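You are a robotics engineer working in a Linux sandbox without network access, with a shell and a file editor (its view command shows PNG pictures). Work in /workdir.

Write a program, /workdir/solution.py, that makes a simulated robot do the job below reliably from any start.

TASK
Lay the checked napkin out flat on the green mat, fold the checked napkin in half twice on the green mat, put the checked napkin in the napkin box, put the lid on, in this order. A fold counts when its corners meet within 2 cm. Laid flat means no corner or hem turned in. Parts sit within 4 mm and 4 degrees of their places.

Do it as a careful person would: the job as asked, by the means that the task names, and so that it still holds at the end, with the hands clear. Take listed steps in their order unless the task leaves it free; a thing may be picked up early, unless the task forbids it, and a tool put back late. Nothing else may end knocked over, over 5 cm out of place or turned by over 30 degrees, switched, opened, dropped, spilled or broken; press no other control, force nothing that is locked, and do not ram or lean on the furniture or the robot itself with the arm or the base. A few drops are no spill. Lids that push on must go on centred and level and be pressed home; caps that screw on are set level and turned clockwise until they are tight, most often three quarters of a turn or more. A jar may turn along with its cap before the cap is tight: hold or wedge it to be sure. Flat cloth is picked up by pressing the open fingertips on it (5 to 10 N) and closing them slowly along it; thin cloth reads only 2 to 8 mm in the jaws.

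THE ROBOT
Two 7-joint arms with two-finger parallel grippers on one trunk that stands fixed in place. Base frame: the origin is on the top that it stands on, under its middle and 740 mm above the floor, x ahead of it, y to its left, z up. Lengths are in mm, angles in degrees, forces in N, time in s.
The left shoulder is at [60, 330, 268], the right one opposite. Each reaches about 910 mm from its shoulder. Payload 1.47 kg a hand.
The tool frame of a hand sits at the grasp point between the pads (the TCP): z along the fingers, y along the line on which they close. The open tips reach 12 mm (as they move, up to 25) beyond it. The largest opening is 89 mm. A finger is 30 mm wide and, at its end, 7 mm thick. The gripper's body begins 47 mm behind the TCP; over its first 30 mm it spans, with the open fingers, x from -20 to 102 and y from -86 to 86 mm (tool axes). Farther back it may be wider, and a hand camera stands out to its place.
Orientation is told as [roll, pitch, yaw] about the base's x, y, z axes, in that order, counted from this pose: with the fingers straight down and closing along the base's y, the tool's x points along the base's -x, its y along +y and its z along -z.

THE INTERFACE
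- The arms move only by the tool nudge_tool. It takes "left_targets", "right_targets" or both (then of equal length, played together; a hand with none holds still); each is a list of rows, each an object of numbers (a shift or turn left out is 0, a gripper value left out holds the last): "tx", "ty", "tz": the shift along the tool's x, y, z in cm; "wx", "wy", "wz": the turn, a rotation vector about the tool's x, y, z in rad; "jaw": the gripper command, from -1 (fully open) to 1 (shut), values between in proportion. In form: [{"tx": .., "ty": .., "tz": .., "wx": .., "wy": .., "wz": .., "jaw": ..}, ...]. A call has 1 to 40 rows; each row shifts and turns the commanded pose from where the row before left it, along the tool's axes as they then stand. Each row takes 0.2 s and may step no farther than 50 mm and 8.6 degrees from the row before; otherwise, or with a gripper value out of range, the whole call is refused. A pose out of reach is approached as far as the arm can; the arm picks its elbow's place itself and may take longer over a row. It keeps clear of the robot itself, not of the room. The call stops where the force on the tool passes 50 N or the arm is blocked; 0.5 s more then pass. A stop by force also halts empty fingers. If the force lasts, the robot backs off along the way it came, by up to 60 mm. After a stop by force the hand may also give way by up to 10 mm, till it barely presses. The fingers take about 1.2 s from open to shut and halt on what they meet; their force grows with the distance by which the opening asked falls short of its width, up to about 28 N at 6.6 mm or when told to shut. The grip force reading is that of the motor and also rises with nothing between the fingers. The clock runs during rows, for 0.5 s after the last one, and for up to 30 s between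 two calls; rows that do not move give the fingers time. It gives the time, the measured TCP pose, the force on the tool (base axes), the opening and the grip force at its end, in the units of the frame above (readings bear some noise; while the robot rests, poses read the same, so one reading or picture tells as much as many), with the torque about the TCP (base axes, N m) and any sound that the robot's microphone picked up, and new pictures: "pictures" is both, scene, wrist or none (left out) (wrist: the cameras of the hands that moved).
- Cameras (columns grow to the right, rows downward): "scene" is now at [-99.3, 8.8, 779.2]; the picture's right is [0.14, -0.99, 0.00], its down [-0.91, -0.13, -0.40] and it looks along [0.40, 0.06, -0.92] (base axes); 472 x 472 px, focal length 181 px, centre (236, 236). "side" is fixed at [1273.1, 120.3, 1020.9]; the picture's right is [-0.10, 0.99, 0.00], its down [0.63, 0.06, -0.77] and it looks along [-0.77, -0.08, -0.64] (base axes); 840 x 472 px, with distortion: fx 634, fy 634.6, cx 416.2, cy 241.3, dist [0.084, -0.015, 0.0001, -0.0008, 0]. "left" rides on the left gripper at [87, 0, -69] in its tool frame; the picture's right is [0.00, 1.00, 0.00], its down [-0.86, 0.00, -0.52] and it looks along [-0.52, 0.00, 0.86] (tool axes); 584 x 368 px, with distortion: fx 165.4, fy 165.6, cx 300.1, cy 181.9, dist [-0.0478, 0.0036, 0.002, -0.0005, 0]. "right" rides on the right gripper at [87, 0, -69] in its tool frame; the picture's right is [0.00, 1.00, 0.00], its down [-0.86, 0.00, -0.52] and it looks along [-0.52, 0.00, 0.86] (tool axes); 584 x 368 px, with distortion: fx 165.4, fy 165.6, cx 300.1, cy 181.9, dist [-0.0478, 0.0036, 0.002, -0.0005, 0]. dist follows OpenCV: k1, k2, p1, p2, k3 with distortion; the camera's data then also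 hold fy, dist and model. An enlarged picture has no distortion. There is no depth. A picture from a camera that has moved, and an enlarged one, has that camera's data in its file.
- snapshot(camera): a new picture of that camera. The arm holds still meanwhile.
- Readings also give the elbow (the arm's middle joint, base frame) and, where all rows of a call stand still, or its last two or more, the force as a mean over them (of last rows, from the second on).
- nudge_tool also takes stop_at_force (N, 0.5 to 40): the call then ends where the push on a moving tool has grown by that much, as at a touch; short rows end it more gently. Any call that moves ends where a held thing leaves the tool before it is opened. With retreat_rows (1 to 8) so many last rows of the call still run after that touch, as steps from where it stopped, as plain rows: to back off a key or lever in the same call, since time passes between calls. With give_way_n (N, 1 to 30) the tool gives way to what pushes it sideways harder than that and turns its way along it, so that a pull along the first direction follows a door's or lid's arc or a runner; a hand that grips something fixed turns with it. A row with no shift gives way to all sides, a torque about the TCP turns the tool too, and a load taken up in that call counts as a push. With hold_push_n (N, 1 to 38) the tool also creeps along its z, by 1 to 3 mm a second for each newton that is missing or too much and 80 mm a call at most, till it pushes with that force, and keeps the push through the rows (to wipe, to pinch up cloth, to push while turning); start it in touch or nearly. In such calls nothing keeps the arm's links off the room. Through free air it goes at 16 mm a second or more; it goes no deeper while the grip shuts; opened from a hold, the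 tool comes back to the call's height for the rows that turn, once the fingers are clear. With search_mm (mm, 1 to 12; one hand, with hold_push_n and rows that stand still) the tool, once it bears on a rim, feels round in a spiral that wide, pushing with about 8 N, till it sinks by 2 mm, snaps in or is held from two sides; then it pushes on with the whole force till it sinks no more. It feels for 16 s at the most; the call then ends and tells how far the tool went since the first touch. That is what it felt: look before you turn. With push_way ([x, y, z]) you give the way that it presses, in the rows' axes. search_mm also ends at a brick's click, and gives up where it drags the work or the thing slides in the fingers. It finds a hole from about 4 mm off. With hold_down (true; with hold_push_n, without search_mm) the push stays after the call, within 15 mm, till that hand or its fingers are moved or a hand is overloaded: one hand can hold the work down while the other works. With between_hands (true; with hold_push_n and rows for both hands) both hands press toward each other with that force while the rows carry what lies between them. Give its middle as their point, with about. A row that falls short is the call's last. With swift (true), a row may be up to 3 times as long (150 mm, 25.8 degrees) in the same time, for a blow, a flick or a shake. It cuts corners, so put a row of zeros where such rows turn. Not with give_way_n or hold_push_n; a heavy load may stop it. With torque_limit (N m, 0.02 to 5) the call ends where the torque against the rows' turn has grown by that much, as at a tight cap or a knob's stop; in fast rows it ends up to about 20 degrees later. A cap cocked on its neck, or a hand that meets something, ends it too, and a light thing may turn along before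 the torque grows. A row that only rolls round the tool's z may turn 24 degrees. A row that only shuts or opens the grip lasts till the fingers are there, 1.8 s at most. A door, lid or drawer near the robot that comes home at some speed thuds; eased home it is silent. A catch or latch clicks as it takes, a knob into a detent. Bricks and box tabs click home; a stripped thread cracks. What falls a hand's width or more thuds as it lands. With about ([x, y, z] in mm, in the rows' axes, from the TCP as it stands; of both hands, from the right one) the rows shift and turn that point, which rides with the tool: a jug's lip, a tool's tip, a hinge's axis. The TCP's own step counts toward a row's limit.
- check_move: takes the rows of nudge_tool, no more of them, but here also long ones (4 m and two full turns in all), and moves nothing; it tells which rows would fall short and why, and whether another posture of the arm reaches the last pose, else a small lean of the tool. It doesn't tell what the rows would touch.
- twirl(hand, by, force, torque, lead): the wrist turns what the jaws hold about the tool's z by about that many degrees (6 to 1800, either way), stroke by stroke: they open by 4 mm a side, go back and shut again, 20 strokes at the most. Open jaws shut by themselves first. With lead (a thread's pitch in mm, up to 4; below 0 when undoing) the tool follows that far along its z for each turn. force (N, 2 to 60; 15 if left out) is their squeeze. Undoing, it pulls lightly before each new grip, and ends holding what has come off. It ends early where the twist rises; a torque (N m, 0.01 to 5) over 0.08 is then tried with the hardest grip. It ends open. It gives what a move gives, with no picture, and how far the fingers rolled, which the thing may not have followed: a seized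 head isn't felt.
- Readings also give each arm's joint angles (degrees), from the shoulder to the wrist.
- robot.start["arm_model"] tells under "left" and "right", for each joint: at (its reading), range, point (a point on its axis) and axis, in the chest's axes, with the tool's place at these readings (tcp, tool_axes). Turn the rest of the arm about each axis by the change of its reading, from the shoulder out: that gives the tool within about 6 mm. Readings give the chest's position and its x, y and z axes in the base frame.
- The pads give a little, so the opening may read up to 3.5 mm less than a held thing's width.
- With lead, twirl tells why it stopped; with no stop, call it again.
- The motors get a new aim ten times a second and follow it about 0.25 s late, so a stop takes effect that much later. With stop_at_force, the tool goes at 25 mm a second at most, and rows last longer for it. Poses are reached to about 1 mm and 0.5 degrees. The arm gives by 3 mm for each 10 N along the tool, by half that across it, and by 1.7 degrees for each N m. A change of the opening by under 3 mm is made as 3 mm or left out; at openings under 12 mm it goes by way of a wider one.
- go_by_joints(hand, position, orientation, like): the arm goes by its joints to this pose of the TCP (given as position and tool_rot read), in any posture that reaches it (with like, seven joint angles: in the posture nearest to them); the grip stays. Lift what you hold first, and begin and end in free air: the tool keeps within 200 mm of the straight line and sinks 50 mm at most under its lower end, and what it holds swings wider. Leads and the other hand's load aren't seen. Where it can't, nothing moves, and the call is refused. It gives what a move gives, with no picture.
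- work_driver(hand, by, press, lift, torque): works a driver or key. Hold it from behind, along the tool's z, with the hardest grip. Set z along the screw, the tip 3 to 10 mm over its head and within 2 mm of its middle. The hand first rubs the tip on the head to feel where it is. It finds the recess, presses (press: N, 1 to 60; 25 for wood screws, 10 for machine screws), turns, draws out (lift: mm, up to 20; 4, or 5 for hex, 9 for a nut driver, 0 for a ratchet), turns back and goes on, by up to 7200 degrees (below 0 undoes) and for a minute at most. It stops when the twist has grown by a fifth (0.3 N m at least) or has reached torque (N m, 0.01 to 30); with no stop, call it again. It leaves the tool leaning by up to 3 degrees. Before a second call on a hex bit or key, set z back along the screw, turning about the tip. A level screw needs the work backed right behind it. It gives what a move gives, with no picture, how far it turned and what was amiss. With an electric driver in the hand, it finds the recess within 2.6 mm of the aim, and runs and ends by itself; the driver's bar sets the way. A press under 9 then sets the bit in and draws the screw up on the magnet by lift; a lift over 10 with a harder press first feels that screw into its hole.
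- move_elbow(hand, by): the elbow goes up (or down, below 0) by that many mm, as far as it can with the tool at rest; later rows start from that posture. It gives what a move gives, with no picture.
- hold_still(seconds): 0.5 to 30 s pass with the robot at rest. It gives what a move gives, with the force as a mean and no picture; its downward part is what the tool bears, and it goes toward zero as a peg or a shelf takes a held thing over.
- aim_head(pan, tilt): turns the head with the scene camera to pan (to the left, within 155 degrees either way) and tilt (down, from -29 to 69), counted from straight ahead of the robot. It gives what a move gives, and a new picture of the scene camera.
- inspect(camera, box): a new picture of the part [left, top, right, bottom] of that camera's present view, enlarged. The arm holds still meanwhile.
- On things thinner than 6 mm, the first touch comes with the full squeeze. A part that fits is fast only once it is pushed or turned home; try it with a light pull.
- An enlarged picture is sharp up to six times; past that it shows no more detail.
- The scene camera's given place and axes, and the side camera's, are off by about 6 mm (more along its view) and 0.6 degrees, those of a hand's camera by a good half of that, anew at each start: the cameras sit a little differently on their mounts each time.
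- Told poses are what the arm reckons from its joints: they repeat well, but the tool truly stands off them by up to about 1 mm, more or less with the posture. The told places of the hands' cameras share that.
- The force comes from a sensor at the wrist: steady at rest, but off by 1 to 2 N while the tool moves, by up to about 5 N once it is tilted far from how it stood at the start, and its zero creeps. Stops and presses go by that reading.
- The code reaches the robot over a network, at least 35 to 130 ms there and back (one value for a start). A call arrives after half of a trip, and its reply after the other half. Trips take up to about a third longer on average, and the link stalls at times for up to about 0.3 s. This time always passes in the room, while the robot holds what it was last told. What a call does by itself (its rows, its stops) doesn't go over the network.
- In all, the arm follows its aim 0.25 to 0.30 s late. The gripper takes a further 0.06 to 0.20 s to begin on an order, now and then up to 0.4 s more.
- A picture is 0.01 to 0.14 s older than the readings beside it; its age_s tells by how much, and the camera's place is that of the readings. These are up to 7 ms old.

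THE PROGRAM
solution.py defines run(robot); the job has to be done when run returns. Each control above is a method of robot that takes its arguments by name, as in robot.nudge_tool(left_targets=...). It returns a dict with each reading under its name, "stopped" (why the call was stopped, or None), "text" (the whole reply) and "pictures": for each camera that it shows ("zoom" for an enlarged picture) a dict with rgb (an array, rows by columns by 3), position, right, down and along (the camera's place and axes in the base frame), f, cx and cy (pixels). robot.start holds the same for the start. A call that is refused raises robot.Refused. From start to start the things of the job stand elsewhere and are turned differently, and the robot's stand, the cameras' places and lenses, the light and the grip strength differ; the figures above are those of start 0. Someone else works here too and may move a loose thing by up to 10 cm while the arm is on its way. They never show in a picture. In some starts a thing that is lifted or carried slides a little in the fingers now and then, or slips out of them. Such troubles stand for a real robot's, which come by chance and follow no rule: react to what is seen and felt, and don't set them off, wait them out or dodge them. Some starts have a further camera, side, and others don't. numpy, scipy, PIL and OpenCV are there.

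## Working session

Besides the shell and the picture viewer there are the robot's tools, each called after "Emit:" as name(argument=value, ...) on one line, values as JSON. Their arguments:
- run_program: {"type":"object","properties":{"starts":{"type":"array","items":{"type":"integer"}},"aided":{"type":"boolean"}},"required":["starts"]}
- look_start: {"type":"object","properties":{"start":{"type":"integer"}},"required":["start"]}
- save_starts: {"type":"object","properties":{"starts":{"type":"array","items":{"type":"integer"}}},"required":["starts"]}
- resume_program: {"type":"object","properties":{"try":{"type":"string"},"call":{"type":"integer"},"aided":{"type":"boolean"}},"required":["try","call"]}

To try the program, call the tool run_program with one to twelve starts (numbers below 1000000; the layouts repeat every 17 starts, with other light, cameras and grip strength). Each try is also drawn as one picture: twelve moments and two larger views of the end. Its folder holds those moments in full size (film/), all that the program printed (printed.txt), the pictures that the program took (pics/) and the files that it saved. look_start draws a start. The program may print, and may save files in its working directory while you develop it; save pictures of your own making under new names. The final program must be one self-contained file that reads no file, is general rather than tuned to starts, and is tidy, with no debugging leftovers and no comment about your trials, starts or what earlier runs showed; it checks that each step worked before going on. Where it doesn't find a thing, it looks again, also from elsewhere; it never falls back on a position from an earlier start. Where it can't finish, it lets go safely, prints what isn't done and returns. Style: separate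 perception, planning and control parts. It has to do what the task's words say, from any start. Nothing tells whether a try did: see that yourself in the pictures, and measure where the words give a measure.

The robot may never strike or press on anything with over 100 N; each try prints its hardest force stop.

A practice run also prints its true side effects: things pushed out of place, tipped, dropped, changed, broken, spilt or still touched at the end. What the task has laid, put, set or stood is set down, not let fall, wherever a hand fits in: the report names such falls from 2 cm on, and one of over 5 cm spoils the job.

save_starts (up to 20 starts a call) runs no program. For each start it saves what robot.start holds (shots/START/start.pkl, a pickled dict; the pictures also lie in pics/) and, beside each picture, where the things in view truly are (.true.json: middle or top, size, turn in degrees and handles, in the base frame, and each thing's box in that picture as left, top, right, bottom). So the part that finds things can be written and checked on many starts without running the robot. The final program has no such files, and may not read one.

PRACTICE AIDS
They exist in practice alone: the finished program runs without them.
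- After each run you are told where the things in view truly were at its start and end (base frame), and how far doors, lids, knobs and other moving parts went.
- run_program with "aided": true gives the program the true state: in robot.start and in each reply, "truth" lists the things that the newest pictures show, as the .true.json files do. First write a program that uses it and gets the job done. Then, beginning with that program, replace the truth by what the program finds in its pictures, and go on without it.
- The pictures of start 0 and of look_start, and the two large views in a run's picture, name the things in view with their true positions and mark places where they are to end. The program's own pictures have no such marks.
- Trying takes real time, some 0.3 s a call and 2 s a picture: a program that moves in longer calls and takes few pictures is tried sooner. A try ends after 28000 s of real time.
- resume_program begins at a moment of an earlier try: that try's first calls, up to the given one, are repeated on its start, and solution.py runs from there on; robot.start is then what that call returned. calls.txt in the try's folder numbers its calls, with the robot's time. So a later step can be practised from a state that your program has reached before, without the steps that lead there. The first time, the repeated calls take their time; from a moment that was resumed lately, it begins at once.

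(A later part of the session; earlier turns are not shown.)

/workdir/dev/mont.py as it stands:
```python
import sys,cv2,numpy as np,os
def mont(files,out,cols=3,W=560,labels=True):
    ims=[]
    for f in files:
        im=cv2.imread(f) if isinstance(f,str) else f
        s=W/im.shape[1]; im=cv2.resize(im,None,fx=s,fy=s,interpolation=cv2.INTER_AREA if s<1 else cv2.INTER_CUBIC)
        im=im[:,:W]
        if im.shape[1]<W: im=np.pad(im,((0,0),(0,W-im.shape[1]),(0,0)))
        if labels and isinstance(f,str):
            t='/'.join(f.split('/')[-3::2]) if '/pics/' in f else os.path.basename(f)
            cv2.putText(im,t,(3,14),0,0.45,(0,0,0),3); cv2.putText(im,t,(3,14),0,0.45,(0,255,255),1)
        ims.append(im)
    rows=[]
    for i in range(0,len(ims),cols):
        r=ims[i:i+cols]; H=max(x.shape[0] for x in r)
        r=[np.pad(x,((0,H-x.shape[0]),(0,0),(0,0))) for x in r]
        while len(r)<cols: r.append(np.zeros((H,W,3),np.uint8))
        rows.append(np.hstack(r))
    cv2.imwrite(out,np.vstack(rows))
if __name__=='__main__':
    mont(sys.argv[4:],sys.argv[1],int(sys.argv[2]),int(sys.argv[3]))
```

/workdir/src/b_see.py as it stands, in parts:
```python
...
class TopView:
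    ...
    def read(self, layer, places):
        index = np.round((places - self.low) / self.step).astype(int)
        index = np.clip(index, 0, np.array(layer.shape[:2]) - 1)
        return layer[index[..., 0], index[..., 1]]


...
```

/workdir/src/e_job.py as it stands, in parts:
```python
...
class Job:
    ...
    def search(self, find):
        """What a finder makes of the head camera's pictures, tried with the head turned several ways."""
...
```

View /workdir/v/m.png

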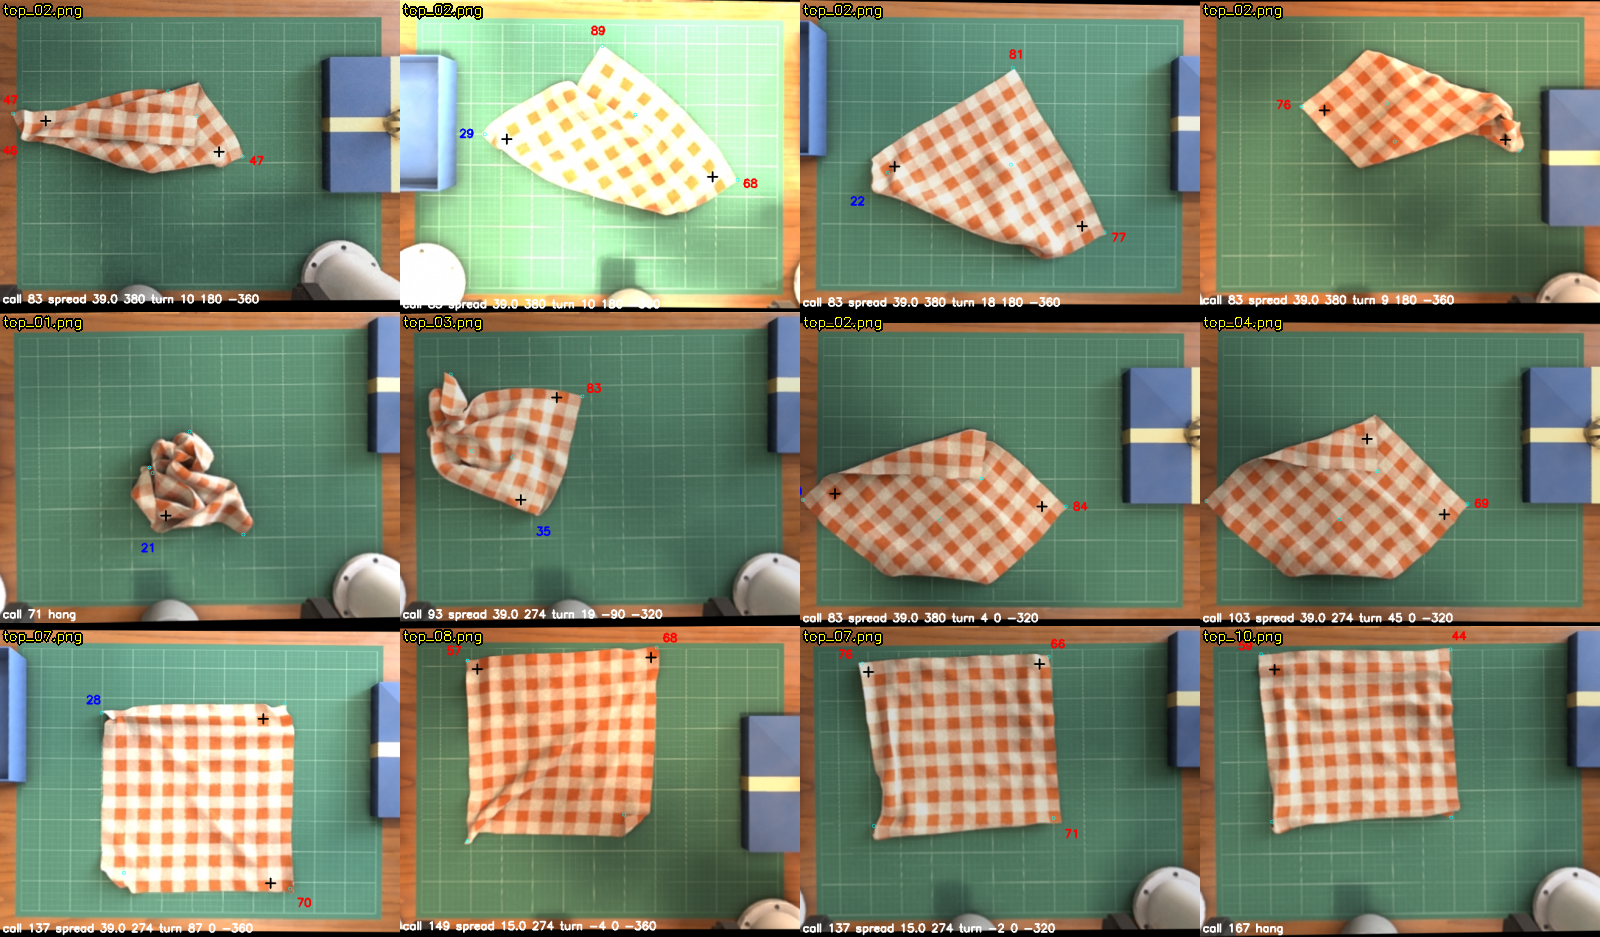

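```bash
cd /workdir; python3 - <<'E'
import re,glob
for f in sorted(glob.glob('runs/020_start*/log.txt')):
    L=open(f).read().split('\n'); print(f); plan=''
    for i,l in enumerate(L):
        if 'NOTE plan' in l: plan=l[12:]
        if "nudge 2 {'hold_push_n': 5" in l:
            n=L[i+1]
            if 'nudge' not in n: continue
            t=float(re.search(r' c([\d.]+)\]',n).group(1))-float(re.search(r' c([\d.]+)\]',l).group(1))
            print('  ',n.split()[0],plan[:14].ljust(14),'%.1fs'%t,re.findall(r'(\w):\[.*?F\[[^\]]*, ([-\d.]+)\] o([\d.]+) g(\d+)',n))
E
ls runs/012_start3 | head; grep -h "close" runs/01*/log.txt runs/00*/log.txt 2>/dev/null| cut -c1-250 | head -70
```

```text
runs/020_start0/log.txt
   [72 hang           5.6s [('r', '4.9', '2.6', '8')]
   [80 hang           2.6s [('r', '4.8', '2.3', '28')]
   [94 spread 380 tur 5.6s [('l', '4.6', '2.3', '6'), ('r', '2.0', '0.7', '0')]
   [102 spread 274.0 t 5.7s [('l', '2.7', '2.3', '5'), ('r', '2.9', '2.0', '27')]
   [112 spread 274.0 t 5.7s [('l', '4.9', '1.7', '27'), ('r', '18.2', '2.0', '6')]
   [122 hang           5.6s [('l', '3.6', '2.6', '5')]
   [130 hang           5.7s [('r', '5.6', '5.3', '4')]
   [138 hang           5.6s [('r', '6.1', '4.0', '10')]
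   [152 spread 380 tur 5.7s [('l', '3.9', '0.7', '1'), ('r', '5.1', '1.7', '28')]
   [162 spread 380 tur 5.7s [('l', '5.0', '2.3', '8'), ('r', '4.6', '0.0', '28')]
   [170 spread 380 tur 5.6s [('l', '3.3', '0.0', '22'), ('r', '5.1', '1.7', '9')]
   [180 spread 380 tur 5.6s [('l', '5.0', '2.3', '5'), ('r', '4.8', '1.7', '28')]
   [190 hang           5.6s [('r', '5.3', '2.3', '7')]
   [198 hang           1.5s [('r', '6.3', '1.7', '28')]
   [212 hang           5.7s [('l', '4.8', '3.6', '8')]
   [220 hang           2.3s [('l', '3.9', '1.7', '28')]
   [234 hang           5.6s [('r', '6.1', '2.6', '9')]
   [248 spread 353.820 5.7s [('l', '4.3', '1.7', '28'), ('r', '4.5', '2.0', '9')]
   [264 spread 274.0 t 2.1s [('l', '3.5', '1.3', '28'), ('r', '4.1', '2.0', '28')]
   [281 spread 274.0 t 5.7s [('l', '4.9', '2.3', '4'), ('r', '5.9', '2.3', '3')]
runs/020_start14/log.txt
   [63 hang           2.2s [('r', '4.6', '1.9', '27')]
   [77 spread 380 tur 5.6s [('l', '5.8', '2.4', '9'), ('r', '5.3', '1.9', '5')]
   [87 spread 368.727 5.6s [('l', '5.5', '3.6', '6'), ('r', '2.1', '1.9', '5')]
   [95 spread 380 tur 5.6s [('l', '4.9', '2.4', '6'), ('r', '7.3', '1.9', '26')]
   [105 hang           5.6s [('r', '2.5', '1.2', '2')]
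   [113 hang           5.6s [('r', '5.0', '1.9', '4')]
   [121 hang           1.7s [('r', '9.1', '1.7', '27')]
   [135 spread 380 tur 5.6s [('l', '4.7', '3.1', '4'), ('r', '4.7', '2.4', '5')]
   [143 spread 380 tur 5.7s [('l', '5.1', '2.4', '10'), ('r', '5.3', '3.6', '6')]
   [153 spread 371.823 5.6s [('l', '4.5', '2.9', '27'), ('r', '3.3', '2.9', '11')]
   [169 spread 274.0 t 5.6s [('l', '5.7', '2.4', '3'), ('r', '5.6', '1.9', '27')]
   [179 spread 380 tur 5.6s [('l', '5.9', '1.9', '27'), ('r', '5.0', '3.1', '8')]
   [189 hang           5.6s [('r', '4.8', '1.7', '0')]
   [197 spread 380 tur 5.6s [('l', '3.8', '1.7', '27'), ('r', '4.5', '3.6', '3')]
   [207 spread 380 tur 5.6s [('l', '6.0', '4.1', '6'), ('r', '5.0', '3.1', '8')]
   [217 hang           1.4s [('r', '4.4', '1.2', '27')]
   [231 spread 380 tur 5.6s [('l', '5.6', '1.9', '27'), ('r', '5.1', '3.6', '7')]
   [241 spread 380 tur 5.6s [('l', '5.4', '3.6', '8'), ('r', '4.4', '1.9', '4')]
   [249 spread 380 tur 5.7s [('l', '4.5', '2.9', '6'), ('r', '3.4', '2.9', '7')]
   [257 spread 380 tur 5.6s [('l', '4.0', '2.9', '6'), ('r', '7.3', '2.9', '4')]
runs/020_start15/log.txt
   [63 hang           2.1s [('r', '6.3', '2.0', '28')]
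   [77 spread 380 tur 2.3s [('l', '5.2', '0.0', '23'), ('r', '5.3', '1.6', '28')]
   [87 spread 274.0 t 5.7s [('l', '6.2', '2.0', '10'), ('r', '4.5', '2.4', '3')]
   [97 hang           5.7s [('r', '5.1', '2.0', '3')]
   [105 spread 274.0 t 5.7s [('l', '5.0', '2.4', '8'), ('r', '4.3', '2.0', '28')]
   [115 hang           5.6s [('r', '5.5', '3.2', '10')]
   [129 hang           5.6s [('r', '5.2', '4.8', '6')]
   [137 hang           5.7s [('r', '5.9', '1.2', '0')]
   [145 hang           5.6s [('r', '4.5', '0.0', '0')]
   [153 hang           5.6s [('r', '6.3', '1.6', '1')]
   [161 hang           1.4s [('r', '5.0', '5.2', '28')]
   [175 spread 380 tur 5.7s [('l', '3.9', '2.0', '28'), ('r', '5.2', '2.8', '3')]
   [185 spread 375.002 5.7s [('l', '5.8', '5.6', '19'), ('r', '4.9', '2.4', '4')]
   [195 spread 368.478 5.6s [('l', '4.9', '3.2', '8'), ('r', '3.1', '2.0', '28')]
   [205 spread 355.715 5.7s [('l', '4.2', '1.6', '28'), ('r', '6.5', '2.8', '7')]
   [215 spread 348.973 1.8s [('l', '3.5', '2.0', '27'), ('r', '11.9', '2.4', '28')]
   [231 hang           1.4s [('r', '4.5', '2.0', '28')]
   [245 hang           5.6s [('r', '3.9', '1.6', '1')]
   [253 hang           5.7s [('r', '6.7', '1.6', '1')]
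   [261 hang           5.7s [('r', '4.6', '1.2', '4')]
runs/020_start3/log.txt
   [63 hang           5.5s [('r', '4.9', '2.9', '4')]
   [71 hang           2.3s [('r', '4.2', '2.0', '28')]
   [85 spread 360.801 5.6s [('l', '4.9', '2.0', '4'), ('r', '4.9', '2.0', '5')]
   [93 spread 361.805 5.6s [('l', '5.4', '0.3', '0'), ('r', '5.2', '1.7', '28')]
   [103 spread 363.202 1.3s [('l', '4.9', '0.0', '20'), ('r', '4.2', '1.2', '28')]
   [113 spread 366.492 5.6s [('l', '5.2', '4.1', '5'), ('r', '5.1', '0.0', '23')]
   [121 spread 367.331 1.7s [('l', '4.2', '2.0', '28'), ('r', '4.7', '0.0', '23')]
   [131 hang           5.6s [('r', '5.0', '2.0', '1')]
   [139 hang           5.6s [('r', '5.2', '1.2', '0')]
   [147 hang           5.6s [('r', '5.1', '1.7', '2')]
   [155 hang           1.8s [('r', '4.8', '0.0', '22')]
   [163 hang           5.6s [('r', '4.9', '0.0', '1')]
   [171 hang           2.0s [('r', '5.3', '0.0', '18')]
   [179 hang           2.2s [('r', '6.3', '0.0', '23')]
   [187 hang           5.6s [('r', '5.1', '1.7', '9')]
   [201 spread 380 tur 5.6s [('l', '5.1', '2.3', '4'), ('r', '4.2', '2.3', '7')]
   [209 spread 274.0 t 5.6s [('l', '5.6', '2.0', '26'), ('r', '4.4', '2.0', '4')]
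runs/020_start4/log.txt
runs/020_start7/log.txt
   [69 hang           1.8s [('r', '4.0', '2.0', '25')]
   [83 spread 380 tur 5.6s [('l', '4.9', '0.0', '0'), ('r', '4.1', '1.6', '25')]
   [93 spread 274.0 t 2.1s [('l', '4.2', '0.0', '19'), ('r', '4.3', '1.6', '26')]
   [103 spread 380 tur 2.1s [('l', '3.5', '0.0', '20'), ('r', '6.7', '2.3', '25')]
   [113 spread 380 tur 1.9s [('l', '4.2', '1.6', '25'), ('r', '4.5', '1.6', '25')]
   [129 spread 274.0 t 5.6s [('l', '5.9', '2.0', '25'), ('r', '3.9', '2.3', '4')]
   [139 hang           5.7s [('r', '4.8', '2.3', '4')]
   [147 spread 380 tur 5.6s [('l', '4.8', '3.2', '3'), ('r', '5.4', '2.0', '3')]
   [155 spread 274.0 t 2.0s [('l', '5.6', '2.0', '25'), ('r', '3.6', '2.0', '25')]
   [171 spread 274.0 t 5.6s [('l', '4.7', '2.0', '6'), ('r', '6.2', '2.3', '5')]
   [179 spread 274.0 t 2.3s [('l', '5.0', '2.0', '25'), ('r', '3.5', '1.6', '25')]
   [195 spread 274.0 t 5.6s [('l', '7.4', '2.0', '25'), ('r', '3.2', '1.6', '0')]
   [205 hang           1.5s [('r', '2.8', '2.0', '25')]
   [219 spread 380 tur 5.7s [('l', '2.9', '0.7', '0'), ('r', '4.7', '2.9', '3')]
   [227 spread 274.0 t 5.7s [('l', '4.9', '1.6', '9'), ('r', '5.4', '2.0', '9')]
   [243 spread 274.0 t 5.6s [('l', '3.6', '2.3', '4'), ('r', '7.6', '2.0', '24')]
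   [253 spread 274.0 t 5.6s [('l', '4.9', '2.3', '4'), ('r', '5.7', '2.0', '9')]
   [263 spread 274.0 t 5.7s [('l', '4.9', '2.0', '7'), ('r', '3.3', '2.3', '8')]
   [271 hang           5.6s [('r', '4.6', '2.0', '4')]
   [279 spread 274.0 t 5.6s [('l', '4.3', '2.0', '8'), ('r', '3.3', '2.0', '10')]
calls.txt
film
film.png
log.txt
pics
printed.txt
solution.py
top_fold1.png
top_fold2.png
[7 31s c157.9] close l:[ 172.6  141.2   26.1 -180.7   -0.1   -0.2] F[0.9, -0.2, 3.1] o2.0 g27.6 j-3,61 r:[ 440.4  139.5   28.  -180.6    0.4   -0.4] F[0.1, 1.2, 4.4] o1.7 g27.4 j3,54
[27 148s c187.3] close l:[ 144.7    7.7   25.6 -268.7    3.7    2. ] F[1.4, 1.2, 3.0] o0.0 g22.8 j12,-15 r:[ 154.9 -137.6   64.5  -89.9    6.5   -0.9] F[0.5, 0.2, -0.1] o0.0 g19.6 j-49,2
[7 37s c160.9] close l:[ 173.3   -0.8   26.  -179.8   -0.1   -0. ] F[0.0, -0.1, 5.1] o1.7 g8.5 j3,72 r:[ 438.2    3.5   25.9 -180.     0.3   -0.3] F[-1.2, 0.5, 6.1] o1.7 g27.8 j-3,40
[29 143s c188.3] close l:[356.4  72.5 117.4 -90.1  -0.1   0. ] F[0.4, -0.1, 0.5] o0.0 g22.7 j-112,-11 r:[ 355.4  -81.3  112.4 -270.     0.3    0.1] F[0.5, -0.2, 0.2] o0.0 g21.3 j12,128
[7 25s c157.7] close l:[ 171.3  130.8   26.2 -180.4    0.1   -0.1] F[-0.5, 1.9, 9.8] o2.0 g27.9 j-2,62 r:[ 440.   129.7   26.1 -180.7    0.6   -0.3] F[-0.1, -0.9, 5.5] o2.0 g27.5 j3,52
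[31 149s c189.4] close l:[482.8  63.2  27.  -90.1  -0.2  -0.4] F[0.4, -0.2, 5.2] o1.7 g8.5 j-13,115 r:[ 483.   -55.9   26.4 -270.    -0.1   -0.3] F[0.2, 0.6, 5.2] o0.0 g0.4 j2,124
[5 29s c184.8] close l:[ 329.6  399.5  281.2 -180.1   -0.    -0.1] F[0.3, 0.1, 0.2] o88.4 g0.1 j-36,16 r:[ 350.7    2.3   26.7 -269.7    0.4    0. ] F[-1.1, -0.4, 9.7] o10.4 g24.2 j12,143
[11 64s c191.1] close l:[ 329.6  399.6  281.3 -180.1   -0.    -0.1] F[0.4, 0.1, 0.1] o88.4 g0.2 j-36,16 r:[ 461.7    1.2   26.7 -270.1    0.2   -0.1] F[0.0, 0.1, 9.0] o6.1 g27.9 j8,134
[17 148s c204.2] close l:[ 329.7  399.6  281.2 -180.1   -0.    -0.1] F[0.5, 0.1, 0.4] o88.4 g0.1 j-36,16 r:[ 239.7    2.1   26.2 -269.9   -0.     0.2] F[-0.8, -0.8, 9.0] o2.3 g3.4 j17,155
[23 186s c211.9] close l:[ 329.6  399.6  281.2 -180.1   -0.    -0.1] F[0.5, 0.2, 0.3] o88.4 g0.0 j-36,16 r:[ 405.7   -0.7   26.8 -269.9   -0.2    0.2] F[-0.1, -0.1, 5.6] o10.4 g23.6 j9,138
[29 238s c223.1] close l:[ 329.7  399.6  281.2 -180.1   -0.    -0.1] F[0.6, 0.1, 0.2] o88.4 g0.1 j-36,16 r:[ 295.7    2.6   26.2 -270.3   -0.    -0.1] F[0.1, -0.2, 7.8] o2.9 g6.0 j13,149
[5 34s c188.0] close l:[ 329.8  399.7  281.  -180.1   -0.    -0.1] F[0.3, 0.1, 0.2] o88.4 g0.1 j-36,16 r:[ 346.6    5.9   26.2 -269.7    0.3    0. ] F[-1.2, -0.4, 9.6] o2.3 g2.3 j13,144
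[7 28s c186.8] close l:[476.2  61.9  26.6 -89.9   0.    0. ] F[2.5, -0.5, 6.6] o2.9 g5.9 j-14,116 r:[ 476.   -56.3   26.2 -269.9    0.4   -0.3] F[1.4, 0.5, 7.4] o3.5 g28.0 j1,124
[21 114s c201.8] close l:[225.   61.   26.7 -89.7  -0.4  -3.6] F[-1.3, -1.0, 7.4] o3.2 g7.1 j6,157 r:[ 224.   -54.4   27.8 -269.9    0.    -3.5] F[-1.2, 0.0, 9.9] o3.2 g27.6 j27,156
[8 19s c157.2] close l:[ 172.   123.    26.6 -180.6    0.2    0.1] F[0.9, 1.8, 8.7] o7.5 g12.0 j-3,63 r:[ 440.3  124.4   26.4 -180.6    0.7   -0.4] F[-0.1, 1.5, 7.6] o6.4 g7.5 j4,53
[29 113s c187.3] close l:[473.1 138.3  27.  -89.8   0.   -0.2] F[1.9, 0.4, 6.3] o1.7 g27.7 j-22,105 r:[ 472.5   19.1   26.7 -270.    -0.    -0.3] F[2.2, 0.9, 6.7] o4.1 g4.9 j0,131
[7 53s c162.4] close l:[ 176.     1.1   25.9 -180.    -0.1   -0.3] F[1.6, 0.0, 9.8] o2.0 g28.4 j5,72 r:[ 436.6    9.3   25.9 -180.     0.5   -0.5] F[0.3, 0.4, 7.8] o2.3 g6.2 j-3,40
[22 155s c187.3] close l:[469.9  39.   26.3 -89.7   0.2   3.3] F[1.9, -1.2, 6.6] o2.3 g5.1 j-11,117 r:[ 468.   -81.7   25.8 -270.    -0.1    3.6] F[1.3, 1.7, 7.4] o1.7 g28.2 j6,121
[40 268s c211.7] close l:[297.3  84.4  27.4 -90.6  -0.1  -5.2] F[0.8, 0.1, 2.5] o18.0 g0.7 j15,147 r:[ 294.1  -49.8   26.5 -269.4   -0.1   -4.6] F[0.7, 0.1, 1.9] o26.7 g0.1 j32,155
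[12 69s c27.0] close l:[ 250.1  430.3  250.7 -149.8   -0.1   -0.2] F[0.0, 0.1, 0.1] o88.8 g0.1 j-11,13 r:[ 282.4 -201.    26.5 -126.4   -0.1   -0.1] F[0.1, -0.5, 4.8] o2.0 g28.4 j31,-36
[12 65s c29.6] close l:[ 249.8  430.5  250.1 -149.9   -0.    -0.1] F[0.2, 0.0, 0.0] o88.8 g0.1 j-11,13 r:[ 170.2 -106.9   26.2 -130.     0.    -0.3] F[0.5, 0.7, 5.1] o2.1 g8.1 j47,-8
[12 79s c31.5] close l:[ 249.7  430.1  251.3 -149.9    0.1   -0.2] F[0.1, 0.1, 0.0] o88.8 g0.1 j-18,20 r:[ 380.4 -301.4   26.1 -284.7   -0.    -0.4] F[-0.1, 0.6, 5.1] o1.9 g5.7 j1,110
[12 51s c27.0] close l:[ 249.3  429.8  250.  -149.9    0.1   -0.1] F[-0.3, -0.4, 0.1] o88.8 g0.1 j-8,10 r:[ 484.7 -249.1   26.6 -123.     0.2   -0.1] F[0.4, -0.4, 5.6] o2.4 g9.5 j-5,-48
[12 87s c30.3] close l:[ 250.3  430.5  249.6 -149.9    0.1   -0.1] F[0.6, 0.2, 0.2] o88.7 g0.2 j-5,7 r:[ 256.   -68.2   26.5 -124.7    0.2    0.1] F[0.0, 0.6, 5.0] o2.3 g6.0 j25,-3
[12 61s c26.9] close l:[ 250.4  430.1  249.2 -150.    -0.1   -0.3] F[0.2, -0.1, 0.0] o89.0 g0.1 j-10,12 r:[ 452.8 -205.7   28.3 -281.1    0.2   -0.4] F[-2.0, -1.1, 9.3] o6.7 g21.6 j14,123
[12 93s c36.6] close l:[ 250.5  430.   250.8 -149.8   -0.     0.2] F[0.3, -0.1, 0.1] o88.7 g0.2 j-10,12 r:[ 356.5 -101.7   25.9 -280.9    0.2   -0.4] F[0.0, 0.4, 4.7] o2.0 g9.9 j19,143
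[12 79s c32.1] close l:[ 249.5  430.1  249.5 -150.     0.    -0.2] F[0.2, -0.1, -0.2] o88.8 g0.1 j-12,14 r:[ 230.5 -123.    25.9 -144.8    0.1   -0. ] F[-2.2, -2.3, 12.9] o2.4 g10.5 j31,4
[19 118s c56.6] close l:[ 328.   399.6  279.7 -179.8    0.    -0.1] F[-0.2, 0.1, 0.1] o88.8 g0.1 j-8,-8 r:[ 281.5 -204.2   26.  -134.    -0.1   -0.1] F[0.0, 0.2, 4.7] o2.3 g5.5 j29,-28
[28 228s c84.7] close l:[ 268.7   24.    26.3 -172.    -0.1   -0.3] F[0.1, -0.3, 3.7] o2.0 g10.3 j51,78 r:[ 299.3 -202.7   27.6 -283.7   -0.1    0.2] F[0.0, -0.8, 9.4] o2.0 g20.9 j68,102
[40 355s c117.2] close l:[ 314.4  -64.6   25.8 -236.3    0.     0. ] F[-0.2, 0.4, 5.6] o2.0 g10.7 j16,9 r:[ 182.6 -163.1   27.4 -236.3    0.2    0.1] F[0.6, 0.4, 5.0] o2.6 g11.7 j-27,126
[19 92s c47.8] close l:[ 329.6  400.   281.8 -179.9    0.1    0. ] F[0.2, -0.1, 0.0] o88.8 g0.1 j-6,-10 r:[ 379.2 -303.3   26.1 -284.8   -0.1   -0.2] F[-0.7, -0.1, 4.5] o1.7 g12.9 j21,108
[28 178s c75.8] close l:[ 370.6   47.8   27.2 -176.8   -0.3   -0.4] F[0.8, -1.4, 5.1] o7.7 g20.9 j31,58 r:[ 388.2 -268.6   26.  -275.6    0.2   -0. ] F[-1.1, -0.6, 6.4] o1.9 g12.6 j27,106
[40 277s c104.6] close l:[ 455.2  -51.9   27.  -228.5   -0.4    0. ] F[-1.2, -0.4, 5.0] o1.9 g10.6 j17,5 r:[ 272.2 -226.6   26.4 -228.2    0.3   -0.2] F[1.1, 2.2, 4.8] o2.4 g9.5 j20,63
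[19 78s c48.5] close l:[ 329.4  399.5  281.2 -180.     0.     0.1] F[-0.2, 0.0, 0.1] o88.8 g0.0 j-1,-14 r:[ 483.6 -252.4   26.  -126.3    0.    -0.3] F[-0.9, -0.5, 6.6] o2.0 g11.4 j-8,-47
[28 173s c76.3] close l:[ 416.5  -16.5   26.1 -180.     0.1   -0.3] F[-0.6, 0.7, 6.5] o2.0 g14.8 j33,63 r:[ 413.8 -315.1   26.1 -277.4   -0.2    0.1] F[-0.5, -0.2, 5.0] o2.4 g12.1 j18,102
[40 260s c104.3] close l:[ 493.7 -135.8   30.4 -233.4   -1.     0.1] F[-5.8, -6.7, 6.9] o2.8 g27.8 j22,5 r:[ 307.3 -282.5   28.2 -233.1    0.8   -1. ] F[6.7, 4.9, 5.4] o2.4 g27.2 j9,58
[19 98s c44.1] close l:[ 330.1  399.7  280.4 -180.2    0.2   -0.1] F[0.6, 0.0, 0.2] o88.4 g0.1 j-2,-13 r:[ 252.3  -69.1   26.1 -117.1    0.2   -0. ] F[-0.8, -1.3, 6.6] o2.3 g9.2 j26,-10
[28 202s c75.5] close l:[ 420.   108.    26.1 -190.2    0.1   -0.3] F[0.3, 0.9, 4.5] o2.3 g5.8 j25,32 r:[ 366.2 -187.1   26.1 -267.    -0.     0.1] F[0.3, 0.8, 4.1] o8.1 g24.2 j52,115
[40 309s c105.3] close l:[ 380.7   51.8   26.3 -221.    -0.4    0. ] F[-5.6, -6.5, 4.9] o2.9 g12.3 j18,6 r:[ 225.5 -143.    25.9 -220.1    0.9   -0.9] F[5.8, 6.9, 5.1] o3.5 g9.5 j37,70
[19 76s c39.5] close l:[ 329.9  400.1  281.3 -180.2    0.2   -0.2] F[-0.1, -0.1, 0.0] o88.9 g0.0 j-17,-2 r:[ 219.6  -65.3   26.3 -114.     0.1   -0.2] F[0.4, -0.8, 5.7] o1.9 g15.6 j44,-13
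[28 166s c66.6] close l:[ 303.5   93.    26.1 -178.4   -0.1   -0.2] F[-0.3, 0.8, 5.0] o2.3 g20.0 j27,47 r:[ 312.8 -196.7   26.5 -276.3   -0.3    0.3] F[-0.8, 0.0, 4.7] o1.9 g19.8 j75,95
[40 248s c91.7] close l:[ 332.2  -20.2   26.1 -231.1   -0.2    0.1] F[-0.5, -0.1, 4.8] o1.9 g19.0 j-118,36 r:[ 186.4 -146.9   26.5 -231.4    0.2    0.3] F[0.6, -0.5, 5.5] o2.7 g20.1 j-42,130
[19 95s c47.8] close l:[ 331.   399.5  282.3 -180.4    0.2   -0.1] F[0.2, 0.3, -0.2] o88.7 g0.0 j-8,-9 r:[ 356.5 -103.    26.  -281.2    0.     0. ] F[0.1, 0.5, 5.0] o1.6 g10.1 j27,145
[28 185s c76.5] close l:[ 473.1  115.4   25.5 -194.3   -0.    -0.4] F[0.4, -0.4, 5.0] o2.3 g6.0 j14,20 r:[ 399.5 -166.5   26.3 -274.     0.1   -0.3] F[-0.4, 0.9, 6.6] o10.1 g24.9 j4,121
[40 294s c107.2] close l:[ 423.5   37.8   26.  -217.    -0.7    0.3] F[-4.1, -6.7, 5.2] o3.2 g8.8 j13,7 r:[ 289.7 -153.7   26.4 -216.8    0.5   -0.5] F[5.0, 5.2, 5.0] o2.9 g25.0 j3,73
[6 44s c135.8] close l:[235.  130.9  26.  -91.3  -0.2   0.2] F[-0.4, 1.4, 10.1] o2.0 g5.6 j58,112 r:[ 228.9 -130.2   26.1 -271.5    0.5   -0.2] F[-0.3, 0.9, 4.3] o2.9 g3.3 j56,116
[16 143s c163.0] close l:[457.2 133.9  26.2 -91.    0.1  -0.5] F[0.8, 0.5, 4.8] o2.3 g4.4 j9,120 r:[ 452.6 -118.5   25.9 -271.1   -0.1   -0.1] F[0.6, -0.6, 4.9] o2.3 g2.6 j20,128
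[27 239s c189.9] close l:[262.6 133.3  26.4 -91.8   0.1  -0.1] F[1.3, 0.4, 2.1] o2.3 g5.2 j69,107 r:[ 253.6 -138.    26.  -271.5    0.     0. ] F[0.8, -0.3, 2.3] o1.7 g6.5 j57,114
[6 27s c131.8] close l:[224.2 132.8  26.1 -91.1  -0.1   0. ] F[0.1, 0.1, 5.8] o1.7 g28.4 j50,116 r:[ 217.7 -131.4   26.  -271.8    0.2   -0.1] F[0.6, 0.6, 1.1] o2.0 g27.2 j47,121
[18 146s c161.0] close l:[445.  127.9  26.2 -91.1   0.1  -0. ] F[-0.1, -0.1, 5.8] o2.0 g27.8 j-19,109 r:[ 439.3 -126.5   26.1 -270.9   -0.1    0.2] F[0.4, -0.2, 4.4] o2.3 g3.6 j-3,118
[18 72s c146.2] close l:[222.6 130.5  26.5 -92.1   0.2  -0.1] F[-0.1, -0.4, 4.8] o1.2 g27.7 j55,115 r:[ 212.5 -142.1   25.7 -272.3   -0.    -0.2] F[-0.4, -1.2, 7.8] o0.0 g22.8 j44,122
```

```bash
cd /workdir; grep -E "^\[(8[4-8]|9[4-8]|10[4-8]|12[4-8]|13[4-8]) " runs/021_start4/log.txt | cut -c1-250; python3 dev/mont.py v/m.png 3 520 runs/021_start4/top_0[3-8].png
```

```text
[84 323s c117.5] nudge 14  l:[293.4 205.2 110.3] [ 0.2  0.2 79.6] F[-0.5, -0.4, 0.4] o25.8 g0 j[-1, 0, -72] r:[ 229.6 -133.8  109.9] [   0.1    0.  -100.3] F[0.2, -0.1, -0.1] o25.8 g0 j[29, 22, -47]
[85 327s c118.7] nudge 3  l:[292.9 205.9  27.9] [ 0.1  0.  79.6] F[-0.4, 0.0, 0.6] o25.8 g0 j[-1, -1, -72] r:[ 229.7 -133.8   27.1] [   0.    -0.1 -100.4] F[0.0, -0.1, -0.1] o25.8 g0 j[35, 22, -45]
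[86 333s c119.6] nudge 2 {'hold_push_n': 5} l:[293.4 205.9  26.7] [ 0.   0.1 79.6] F[-1.1, 0.6, 5.0] o25.8 g1 j[-1, -1, -72] r:[ 230.5 -133.    26.5] [   0.1    0.  -100.4] F[-2.2, -1.6, 10.6] o25.8 g0 j[35, 21, -45]
[87 364s c126.9] nudge 5  l:[293.5 205.2  26.4] [ 0.1  0.3 79.7] F[-0.4, 0.3, 2.8] o1.1 g1 j[-2, 0, -72] r:[ 230.7 -133.    26. ] [   0.     0.2 -100.3] F[-1.0, -0.7, 14.1] o1.1 g0 j[35, 22, -45]
[88 368s c128.0] nudge 3  l:[293.6 205.2  26.3] [ 0.1  0.3 79.7] F[-1.7, 0.2, 8.6] o1.5 g1 j[-2, 0, -72] r:[ 230.6 -133.    26.1] [  -0.1    0.2 -100.3] F[0.1, -1.7, 9.1] o1.1 g0 j[35, 22, -45]
[94 385s c139.4] nudge 19  l:[426.6  40.4 109. ] [ 0.3  0.  44.5] F[-0.3, -0.2, 0.2] o25.5 g0 j[8, -2, -96] r:[ 225.5 -154.   110.7] [  -0.1   -0.1 -136.2] F[0.1, -0.2, -0.2] o25.5 g0 j[33, 28, -18]
[95 387s c140.5] nudge 3  l:[426.3  40.7  26.7] [ 0.3  0.  44.6] F[-0.2, 0.0, 0.2] o25.5 g0 j[8, -5, -94] r:[ 226.1 -154.    28.2] [  -0.1   -0.2 -136.3] F[0.0, 0.2, -0.3] o25.5 g0 j[41, 32, -18]
[96 389s c141.5] nudge 2 {'hold_push_n': 5} l:[427.1  39.9  26.3] [ 0.1  0.  44.6] F[-1.2, 0.4, 4.2] o25.5 g0 j[8, -5, -94] r:[ 226.6 -153.1   26.5] [   0.1    0.1 -136.3] F[0.5, 0.0, 2.7] o25.5 g0 j[42, 32, -18]
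[97 410s c149.1] nudge 5  l:[427.4  39.4  26.1] [ 0.  -0.2 44.4] F[-0.5, -1.2, 4.5] o1.5 g28 j[7, -5, -93] r:[ 226.5 -154.    26. ] [  -0.2    0.  -136.2] F[0.8, 0.3, 4.6] o1.1 g1 j[41, 32, -18]
[98 414s c150.3] nudge 3  l:[427.4  39.4  26.1] [ 0.  -0.2 44.4] F[0.0, -1.4, 4.8] o1.5 g28 j[7, -5, -93] r:[ 226.6 -153.7   25.9] [  -0.2    0.  -136.2] F[-1.8, -2.8, 16.6] o1.1 g1 j[41, 32, -18]
[104 432s c162.4] nudge 19  l:[430.1  41.6 108.5] [ 0.1 -0.2 42.8] F[-0.4, -0.3, 0.6] o25.8 g0 j[8, -2, -98] r:[ 225.2 -152.6  107.6] [  -0.1   -0.1 -136.4] F[0.2, 0.2, 0.0] o25.5 g0 j[33, 28, -18]
[105 434s c163.8] nudge 3  l:[430.6  42.3  26.6] [ 0.  -0.2 42.9] F[-0.3, -0.4, 1.5] o25.8 g0 j[7, -5, -95] r:[ 225.1 -152.5   26.6] [  -0.1   -0.1 -136.4] F[0.5, 0.3, 1.6] o25.5 g0 j[41, 32, -17]
[106 437s c164.8] nudge 2 {'hold_push_n': 5} l:[431.   42.   26.5] [ 0.  -0.2 42.9] F[-1.1, 0.4, 3.7] o25.8 g0 j[7, -5, -95] r:[ 225.6 -152.2   26.6] [   0.     0.  -136.4] F[0.4, -0.1, 2.1] o25.1 g0 j[42, 31, -17]
[107 469s c174.0] nudge 5  l:[431.6  41.   26.1] [ 0.  -0.2 42.9] F[-0.9, 0.0, 4.1] o1.5 g28 j[7, -5, -95] r:[ 225.4 -152.3   26.3] [  -0.3    0.  -136.3] F[1.1, 0.4, 3.2] o0.8 g0 j[41, 32, -18]
[108 478s c175.2] nudge 3  l:[431.6  41.   26.1] [ 0.  -0.2 42.9] F[-1.0, -0.3, 3.9] o1.5 g28 j[7, -5, -95] r:[ 225.5 -152.2   26.3] [  -0.3    0.  -136.3] F[1.0, 0.2, 7.0] o0.8 g0 j[41, 32, -18]
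[124 591s c211.9] nudge 19  l:[433.3  35.2 109.7] [ 0.3  0.  41.9] F[-0.5, -0.4, 0.9] o25.5 g0 j[9, -2, -98] r:[ 224.4 -152.9  113.2] [   0.    -0.3 -138.2] F[0.3, 0.4, 0.0] o26.2 g0 j[33, 28, -15]
[125 594s c213.1] nudge 3  l:[433.7  35.7  27.3] [ 0.1 -0.1 41.9] F[-0.3, -0.4, 0.8] o25.5 g0 j[8, -6, -96] r:[ 224.5 -152.3   31.3] [   0.    -0.3 -138.2] F[0.9, 0.4, 0.3] o26.2 g0 j[41, 31, -15]
[126 597s c214.1] nudge 2 {'hold_push_n': 5} l:[434.   34.9  26.4] [ 0.  -0.1 41.9] F[-1.5, 0.8, 5.8] o25.5 g0 j[8, -6, -96] r:[ 224.  -152.4   27.1] [   0.    -0.3 -138.2] F[0.5, 0.5, 0.2] o26.2 g0 j[41, 31, -15]
[127 642s c226.5] nudge 5  l:[434.2  34.8  26. ] [-0.1  0.1 41.9] F[-0.8, 0.0, 6.0] o1.5 g28 j[8, -6, -96] r:[ 224.  -152.4   27.1] [   0.1   -0.3 -138.2] F[0.4, 0.3, 0.0] o0.0 g0 j[41, 31, -15]
[128 647s c227.6] nudge 3  l:[434.2  34.8  26. ] [-0.1  0.1 41.9] F[-1.2, 0.4, 5.8] o1.5 g28 j[8, -6, -96] r:[ 224.  -152.4   27.1] [   0.1   -0.3 -138.2] F[0.4, 0.5, 0.1] o0.0 g0 j[41, 31, -15]
[134 672s c240.0] nudge 19  l:[437.   33.1 108.3] [ 0.2 -0.2 42.5] F[-0.4, -0.1, 0.2] o25.8 g0 j[10, -3, -97] r:[ 230.9 -158.7  110.4] [  -0.3    0.2 -137.7] F[0.2, 0.4, 0.1] o25.5 g0 j[30, 26, -17]
[135 676s c241.1] nudge 3  l:[437.8  32.5  26.4] [ 0.1 -0.1 42.6] F[-0.7, -0.5, 2.3] o25.8 g0 j[9, -6, -95] r:[ 230.6 -158.7   27.3] [  -0.3    0.  -137.7] F[0.2, 0.2, 0.0] o25.5 g0 j[37, 29, -16]
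[136 680s c242.1] nudge 2 {'hold_push_n': 5} l:[438.1  32.4  26.4] [ 0.  -0.1 42.6] F[-1.3, 0.4, 4.8] o25.8 g1 j[9, -6, -94] r:[ 231.2 -157.8   26.6] [  -0.2    0.2 -137.8] F[-0.5, -0.4, 5.8] o25.5 g0 j[38, 29, -16]
[137 714s c249.3] nudge 5  l:[437.6  32.5  26. ] [-0.3  0.  42.7] F[-0.3, 0.1, 3.0] o1.9 g6 j[9, -6, -95] r:[ 231.4 -158.3   25.9] [  -0.1    0.5 -137.7] F[-2.8, -0.4, 17.9] o0.8 g0 j[37, 29, -16]
[138 719s c250.5] nudge 3  l:[437.6  32.5  26. ] [-0.3  0.  42.7] F[-0.7, 0.3, 3.5] o1.9 g5 j[9, -6, -95] r:[ 231.2 -158.5   26.1] [  -0.1    0.4 -137.8] F[1.0, 0.3, 2.6] o1.1 g0 j[37, 29, -16]
```

View /workdir/v/m.png

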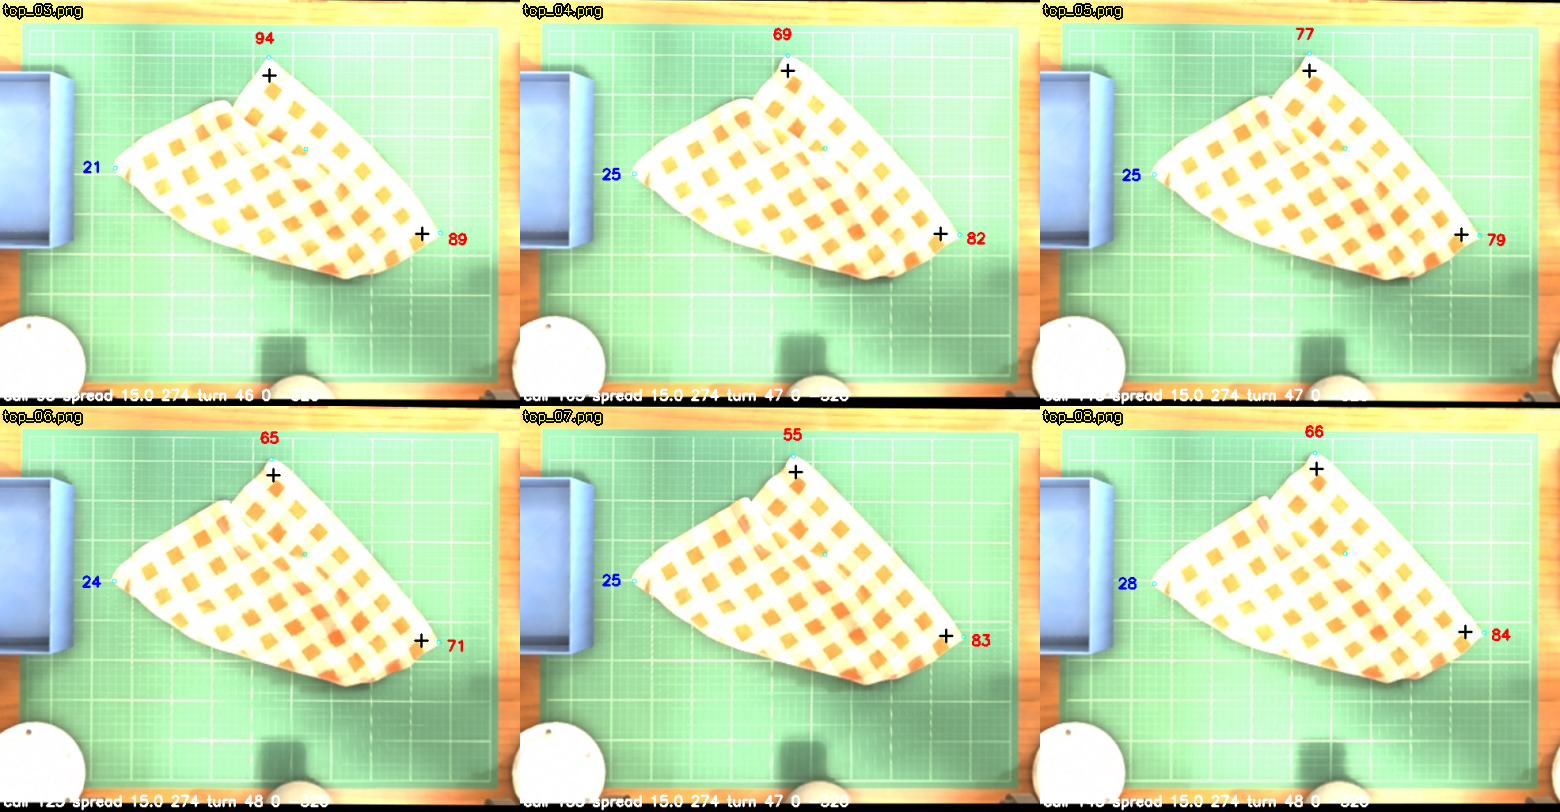

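```bash
cd /workdir; ls runs/021_start3/pics | sed -n '30,50p'; cat dev/lib.py; python3 dev/mont.py v/m.png 2 700 runs/021_start3/pics/052_left.png runs/021_start3/pics/053_zoom.png
```

```text
021_zoom.png
023_left.json
023_left.png
024_zoom.json
024_zoom.png
027_right.json
027_right.png
028_zoom.json
028_zoom.png
030_right.json
030_right.png
031_zoom.json
031_zoom.png
034_right.json
034_right.png
035_zoom.json
035_zoom.png
037_right.json
037_right.png
038_zoom.json
038_zoom.png
import sys,os,glob,json,pickle
import numpy as np,cv2
sys.path.insert(0,'/workdir/dev')
from mont import mont
np.set_printoptions(precision=1,suppress=True,linewidth=200)
def load_src(parts='ab'):
    src=''.join(open(f).read() for f in sorted(glob.glob('/workdir/src/[%s]_*.py'%parts)))
    import types; m=types.ModuleType('S'); sys.modules['S']=m
    class D:
        def __getattr__(s,k): return lambda *a,**k:None
    m.DEV=D(); exec(compile(src,'src','exec'),m.__dict__); return m
def load(png):
    p=json.load(open(png[:-4]+'.json')); p['rgb']=cv2.imread(png)[:,:,::-1].copy(); return p
def draw(cloth,marks=(),crop=None):
    t=cloth.top; im=np.ascontiguousarray(np.clip(t.rgb,0,255).astype(np.uint8)[::-1,::-1,::-1]); H,W=im.shape[:2]
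    px=lambda p:(int(round(W-1-(p[1]-t.low[1])/t.step)),int(round(H-1-(p[0]-t.low[0])/t.step)))
    for p in cloth.outline[::2]: cv2.circle(im,px(p),0,(255,0,255),-1)
    for c in cloth.corners:
        col=(0,0,255) if c.quality>0.4 else (255,0,0)
        cv2.circle(im,px(c.place),4,col,1); cv2.putText(im,'%d'%(c.quality*100),px(c.place-c.inward*22+[-6,14]),0,0.6,col,2)
    for p in marks: cv2.drawMarker(im,px(p),(0,0,0),cv2.MARKER_CROSS,14,2)
    return im[ WARN:0@0.007] global loadsave.cpp:275 findDecoder imread_('runs/021_start3/pics/052_left.png'): can't open/read file: check file path/integrity
Traceback (most recent call last):
  File "/workdir/dev/mont.py", line 21, in <module>
    mont(sys.argv[4:],sys.argv[1],int(sys.argv[2]),int(sys.argv[3]))
    ~~~~^^^^^^^^^^^^^^^^^^^^^^^^^^^^^^^^^^^^^^^^^^^^^^^^^^^^^^^^^^^^
  File "/workdir/dev/mont.py", line 6, in mont
    s=W/im.shape[1]; im=cv2.resize(im,None,fx=s,fy=s,interpolation=cv2.INTER_AREA if s<1 else cv2.INTER_CUBIC)
        ^^^^^^^^
AttributeError: 'NoneType' object has no attribute 'shape'
```

```bash
cd /workdir; ls runs/021_start3/pics | sed -n '50,75p' | tr '\n' ' '; python3 dev/mont.py v/m.png 2 700 runs/021_start3/pics/05[1-6]_left.png runs/021_start3/pics/05[1-7]_zoom.png
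```

```text
038_zoom.png 041_right.json 041_right.png 042_zoom.json 042_zoom.png 044_right.json 044_right.png 047_left.json 047_left.png 049_left.json 049_left.png 050_zoom.json 050_zoom.png 061_left.json 061_left.png 062_zoom.json 062_zoom.png 064_left.json 064_left.png 065_zoom.json 065_zoom.png 068_left.json 068_left.png 069_zoom.json 069_zoom.png 071_left.json [ WARN:0@0.005] global loadsave.cpp:275 findDecoder imread_('runs/021_start3/pics/05[1-6]_left.png'): can't open/read file: check file path/integrity
Traceback (most recent call last):
  File "/workdir/dev/mont.py", line 21, in <module>
    mont(sys.argv[4:],sys.argv[1],int(sys.argv[2]),int(sys.argv[3]))
    ~~~~^^^^^^^^^^^^^^^^^^^^^^^^^^^^^^^^^^^^^^^^^^^^^^^^^^^^^^^^^^^^
  File "/workdir/dev/mont.py", line 6, in mont
    s=W/im.shape[1]; im=cv2.resize(im,None,fx=s,fy=s,interpolation=cv2.INTER_AREA if s<1 else cv2.INTER_CUBIC)
        ^^^^^^^^
AttributeError: 'NoneType' object has no attribute 'shape'
```

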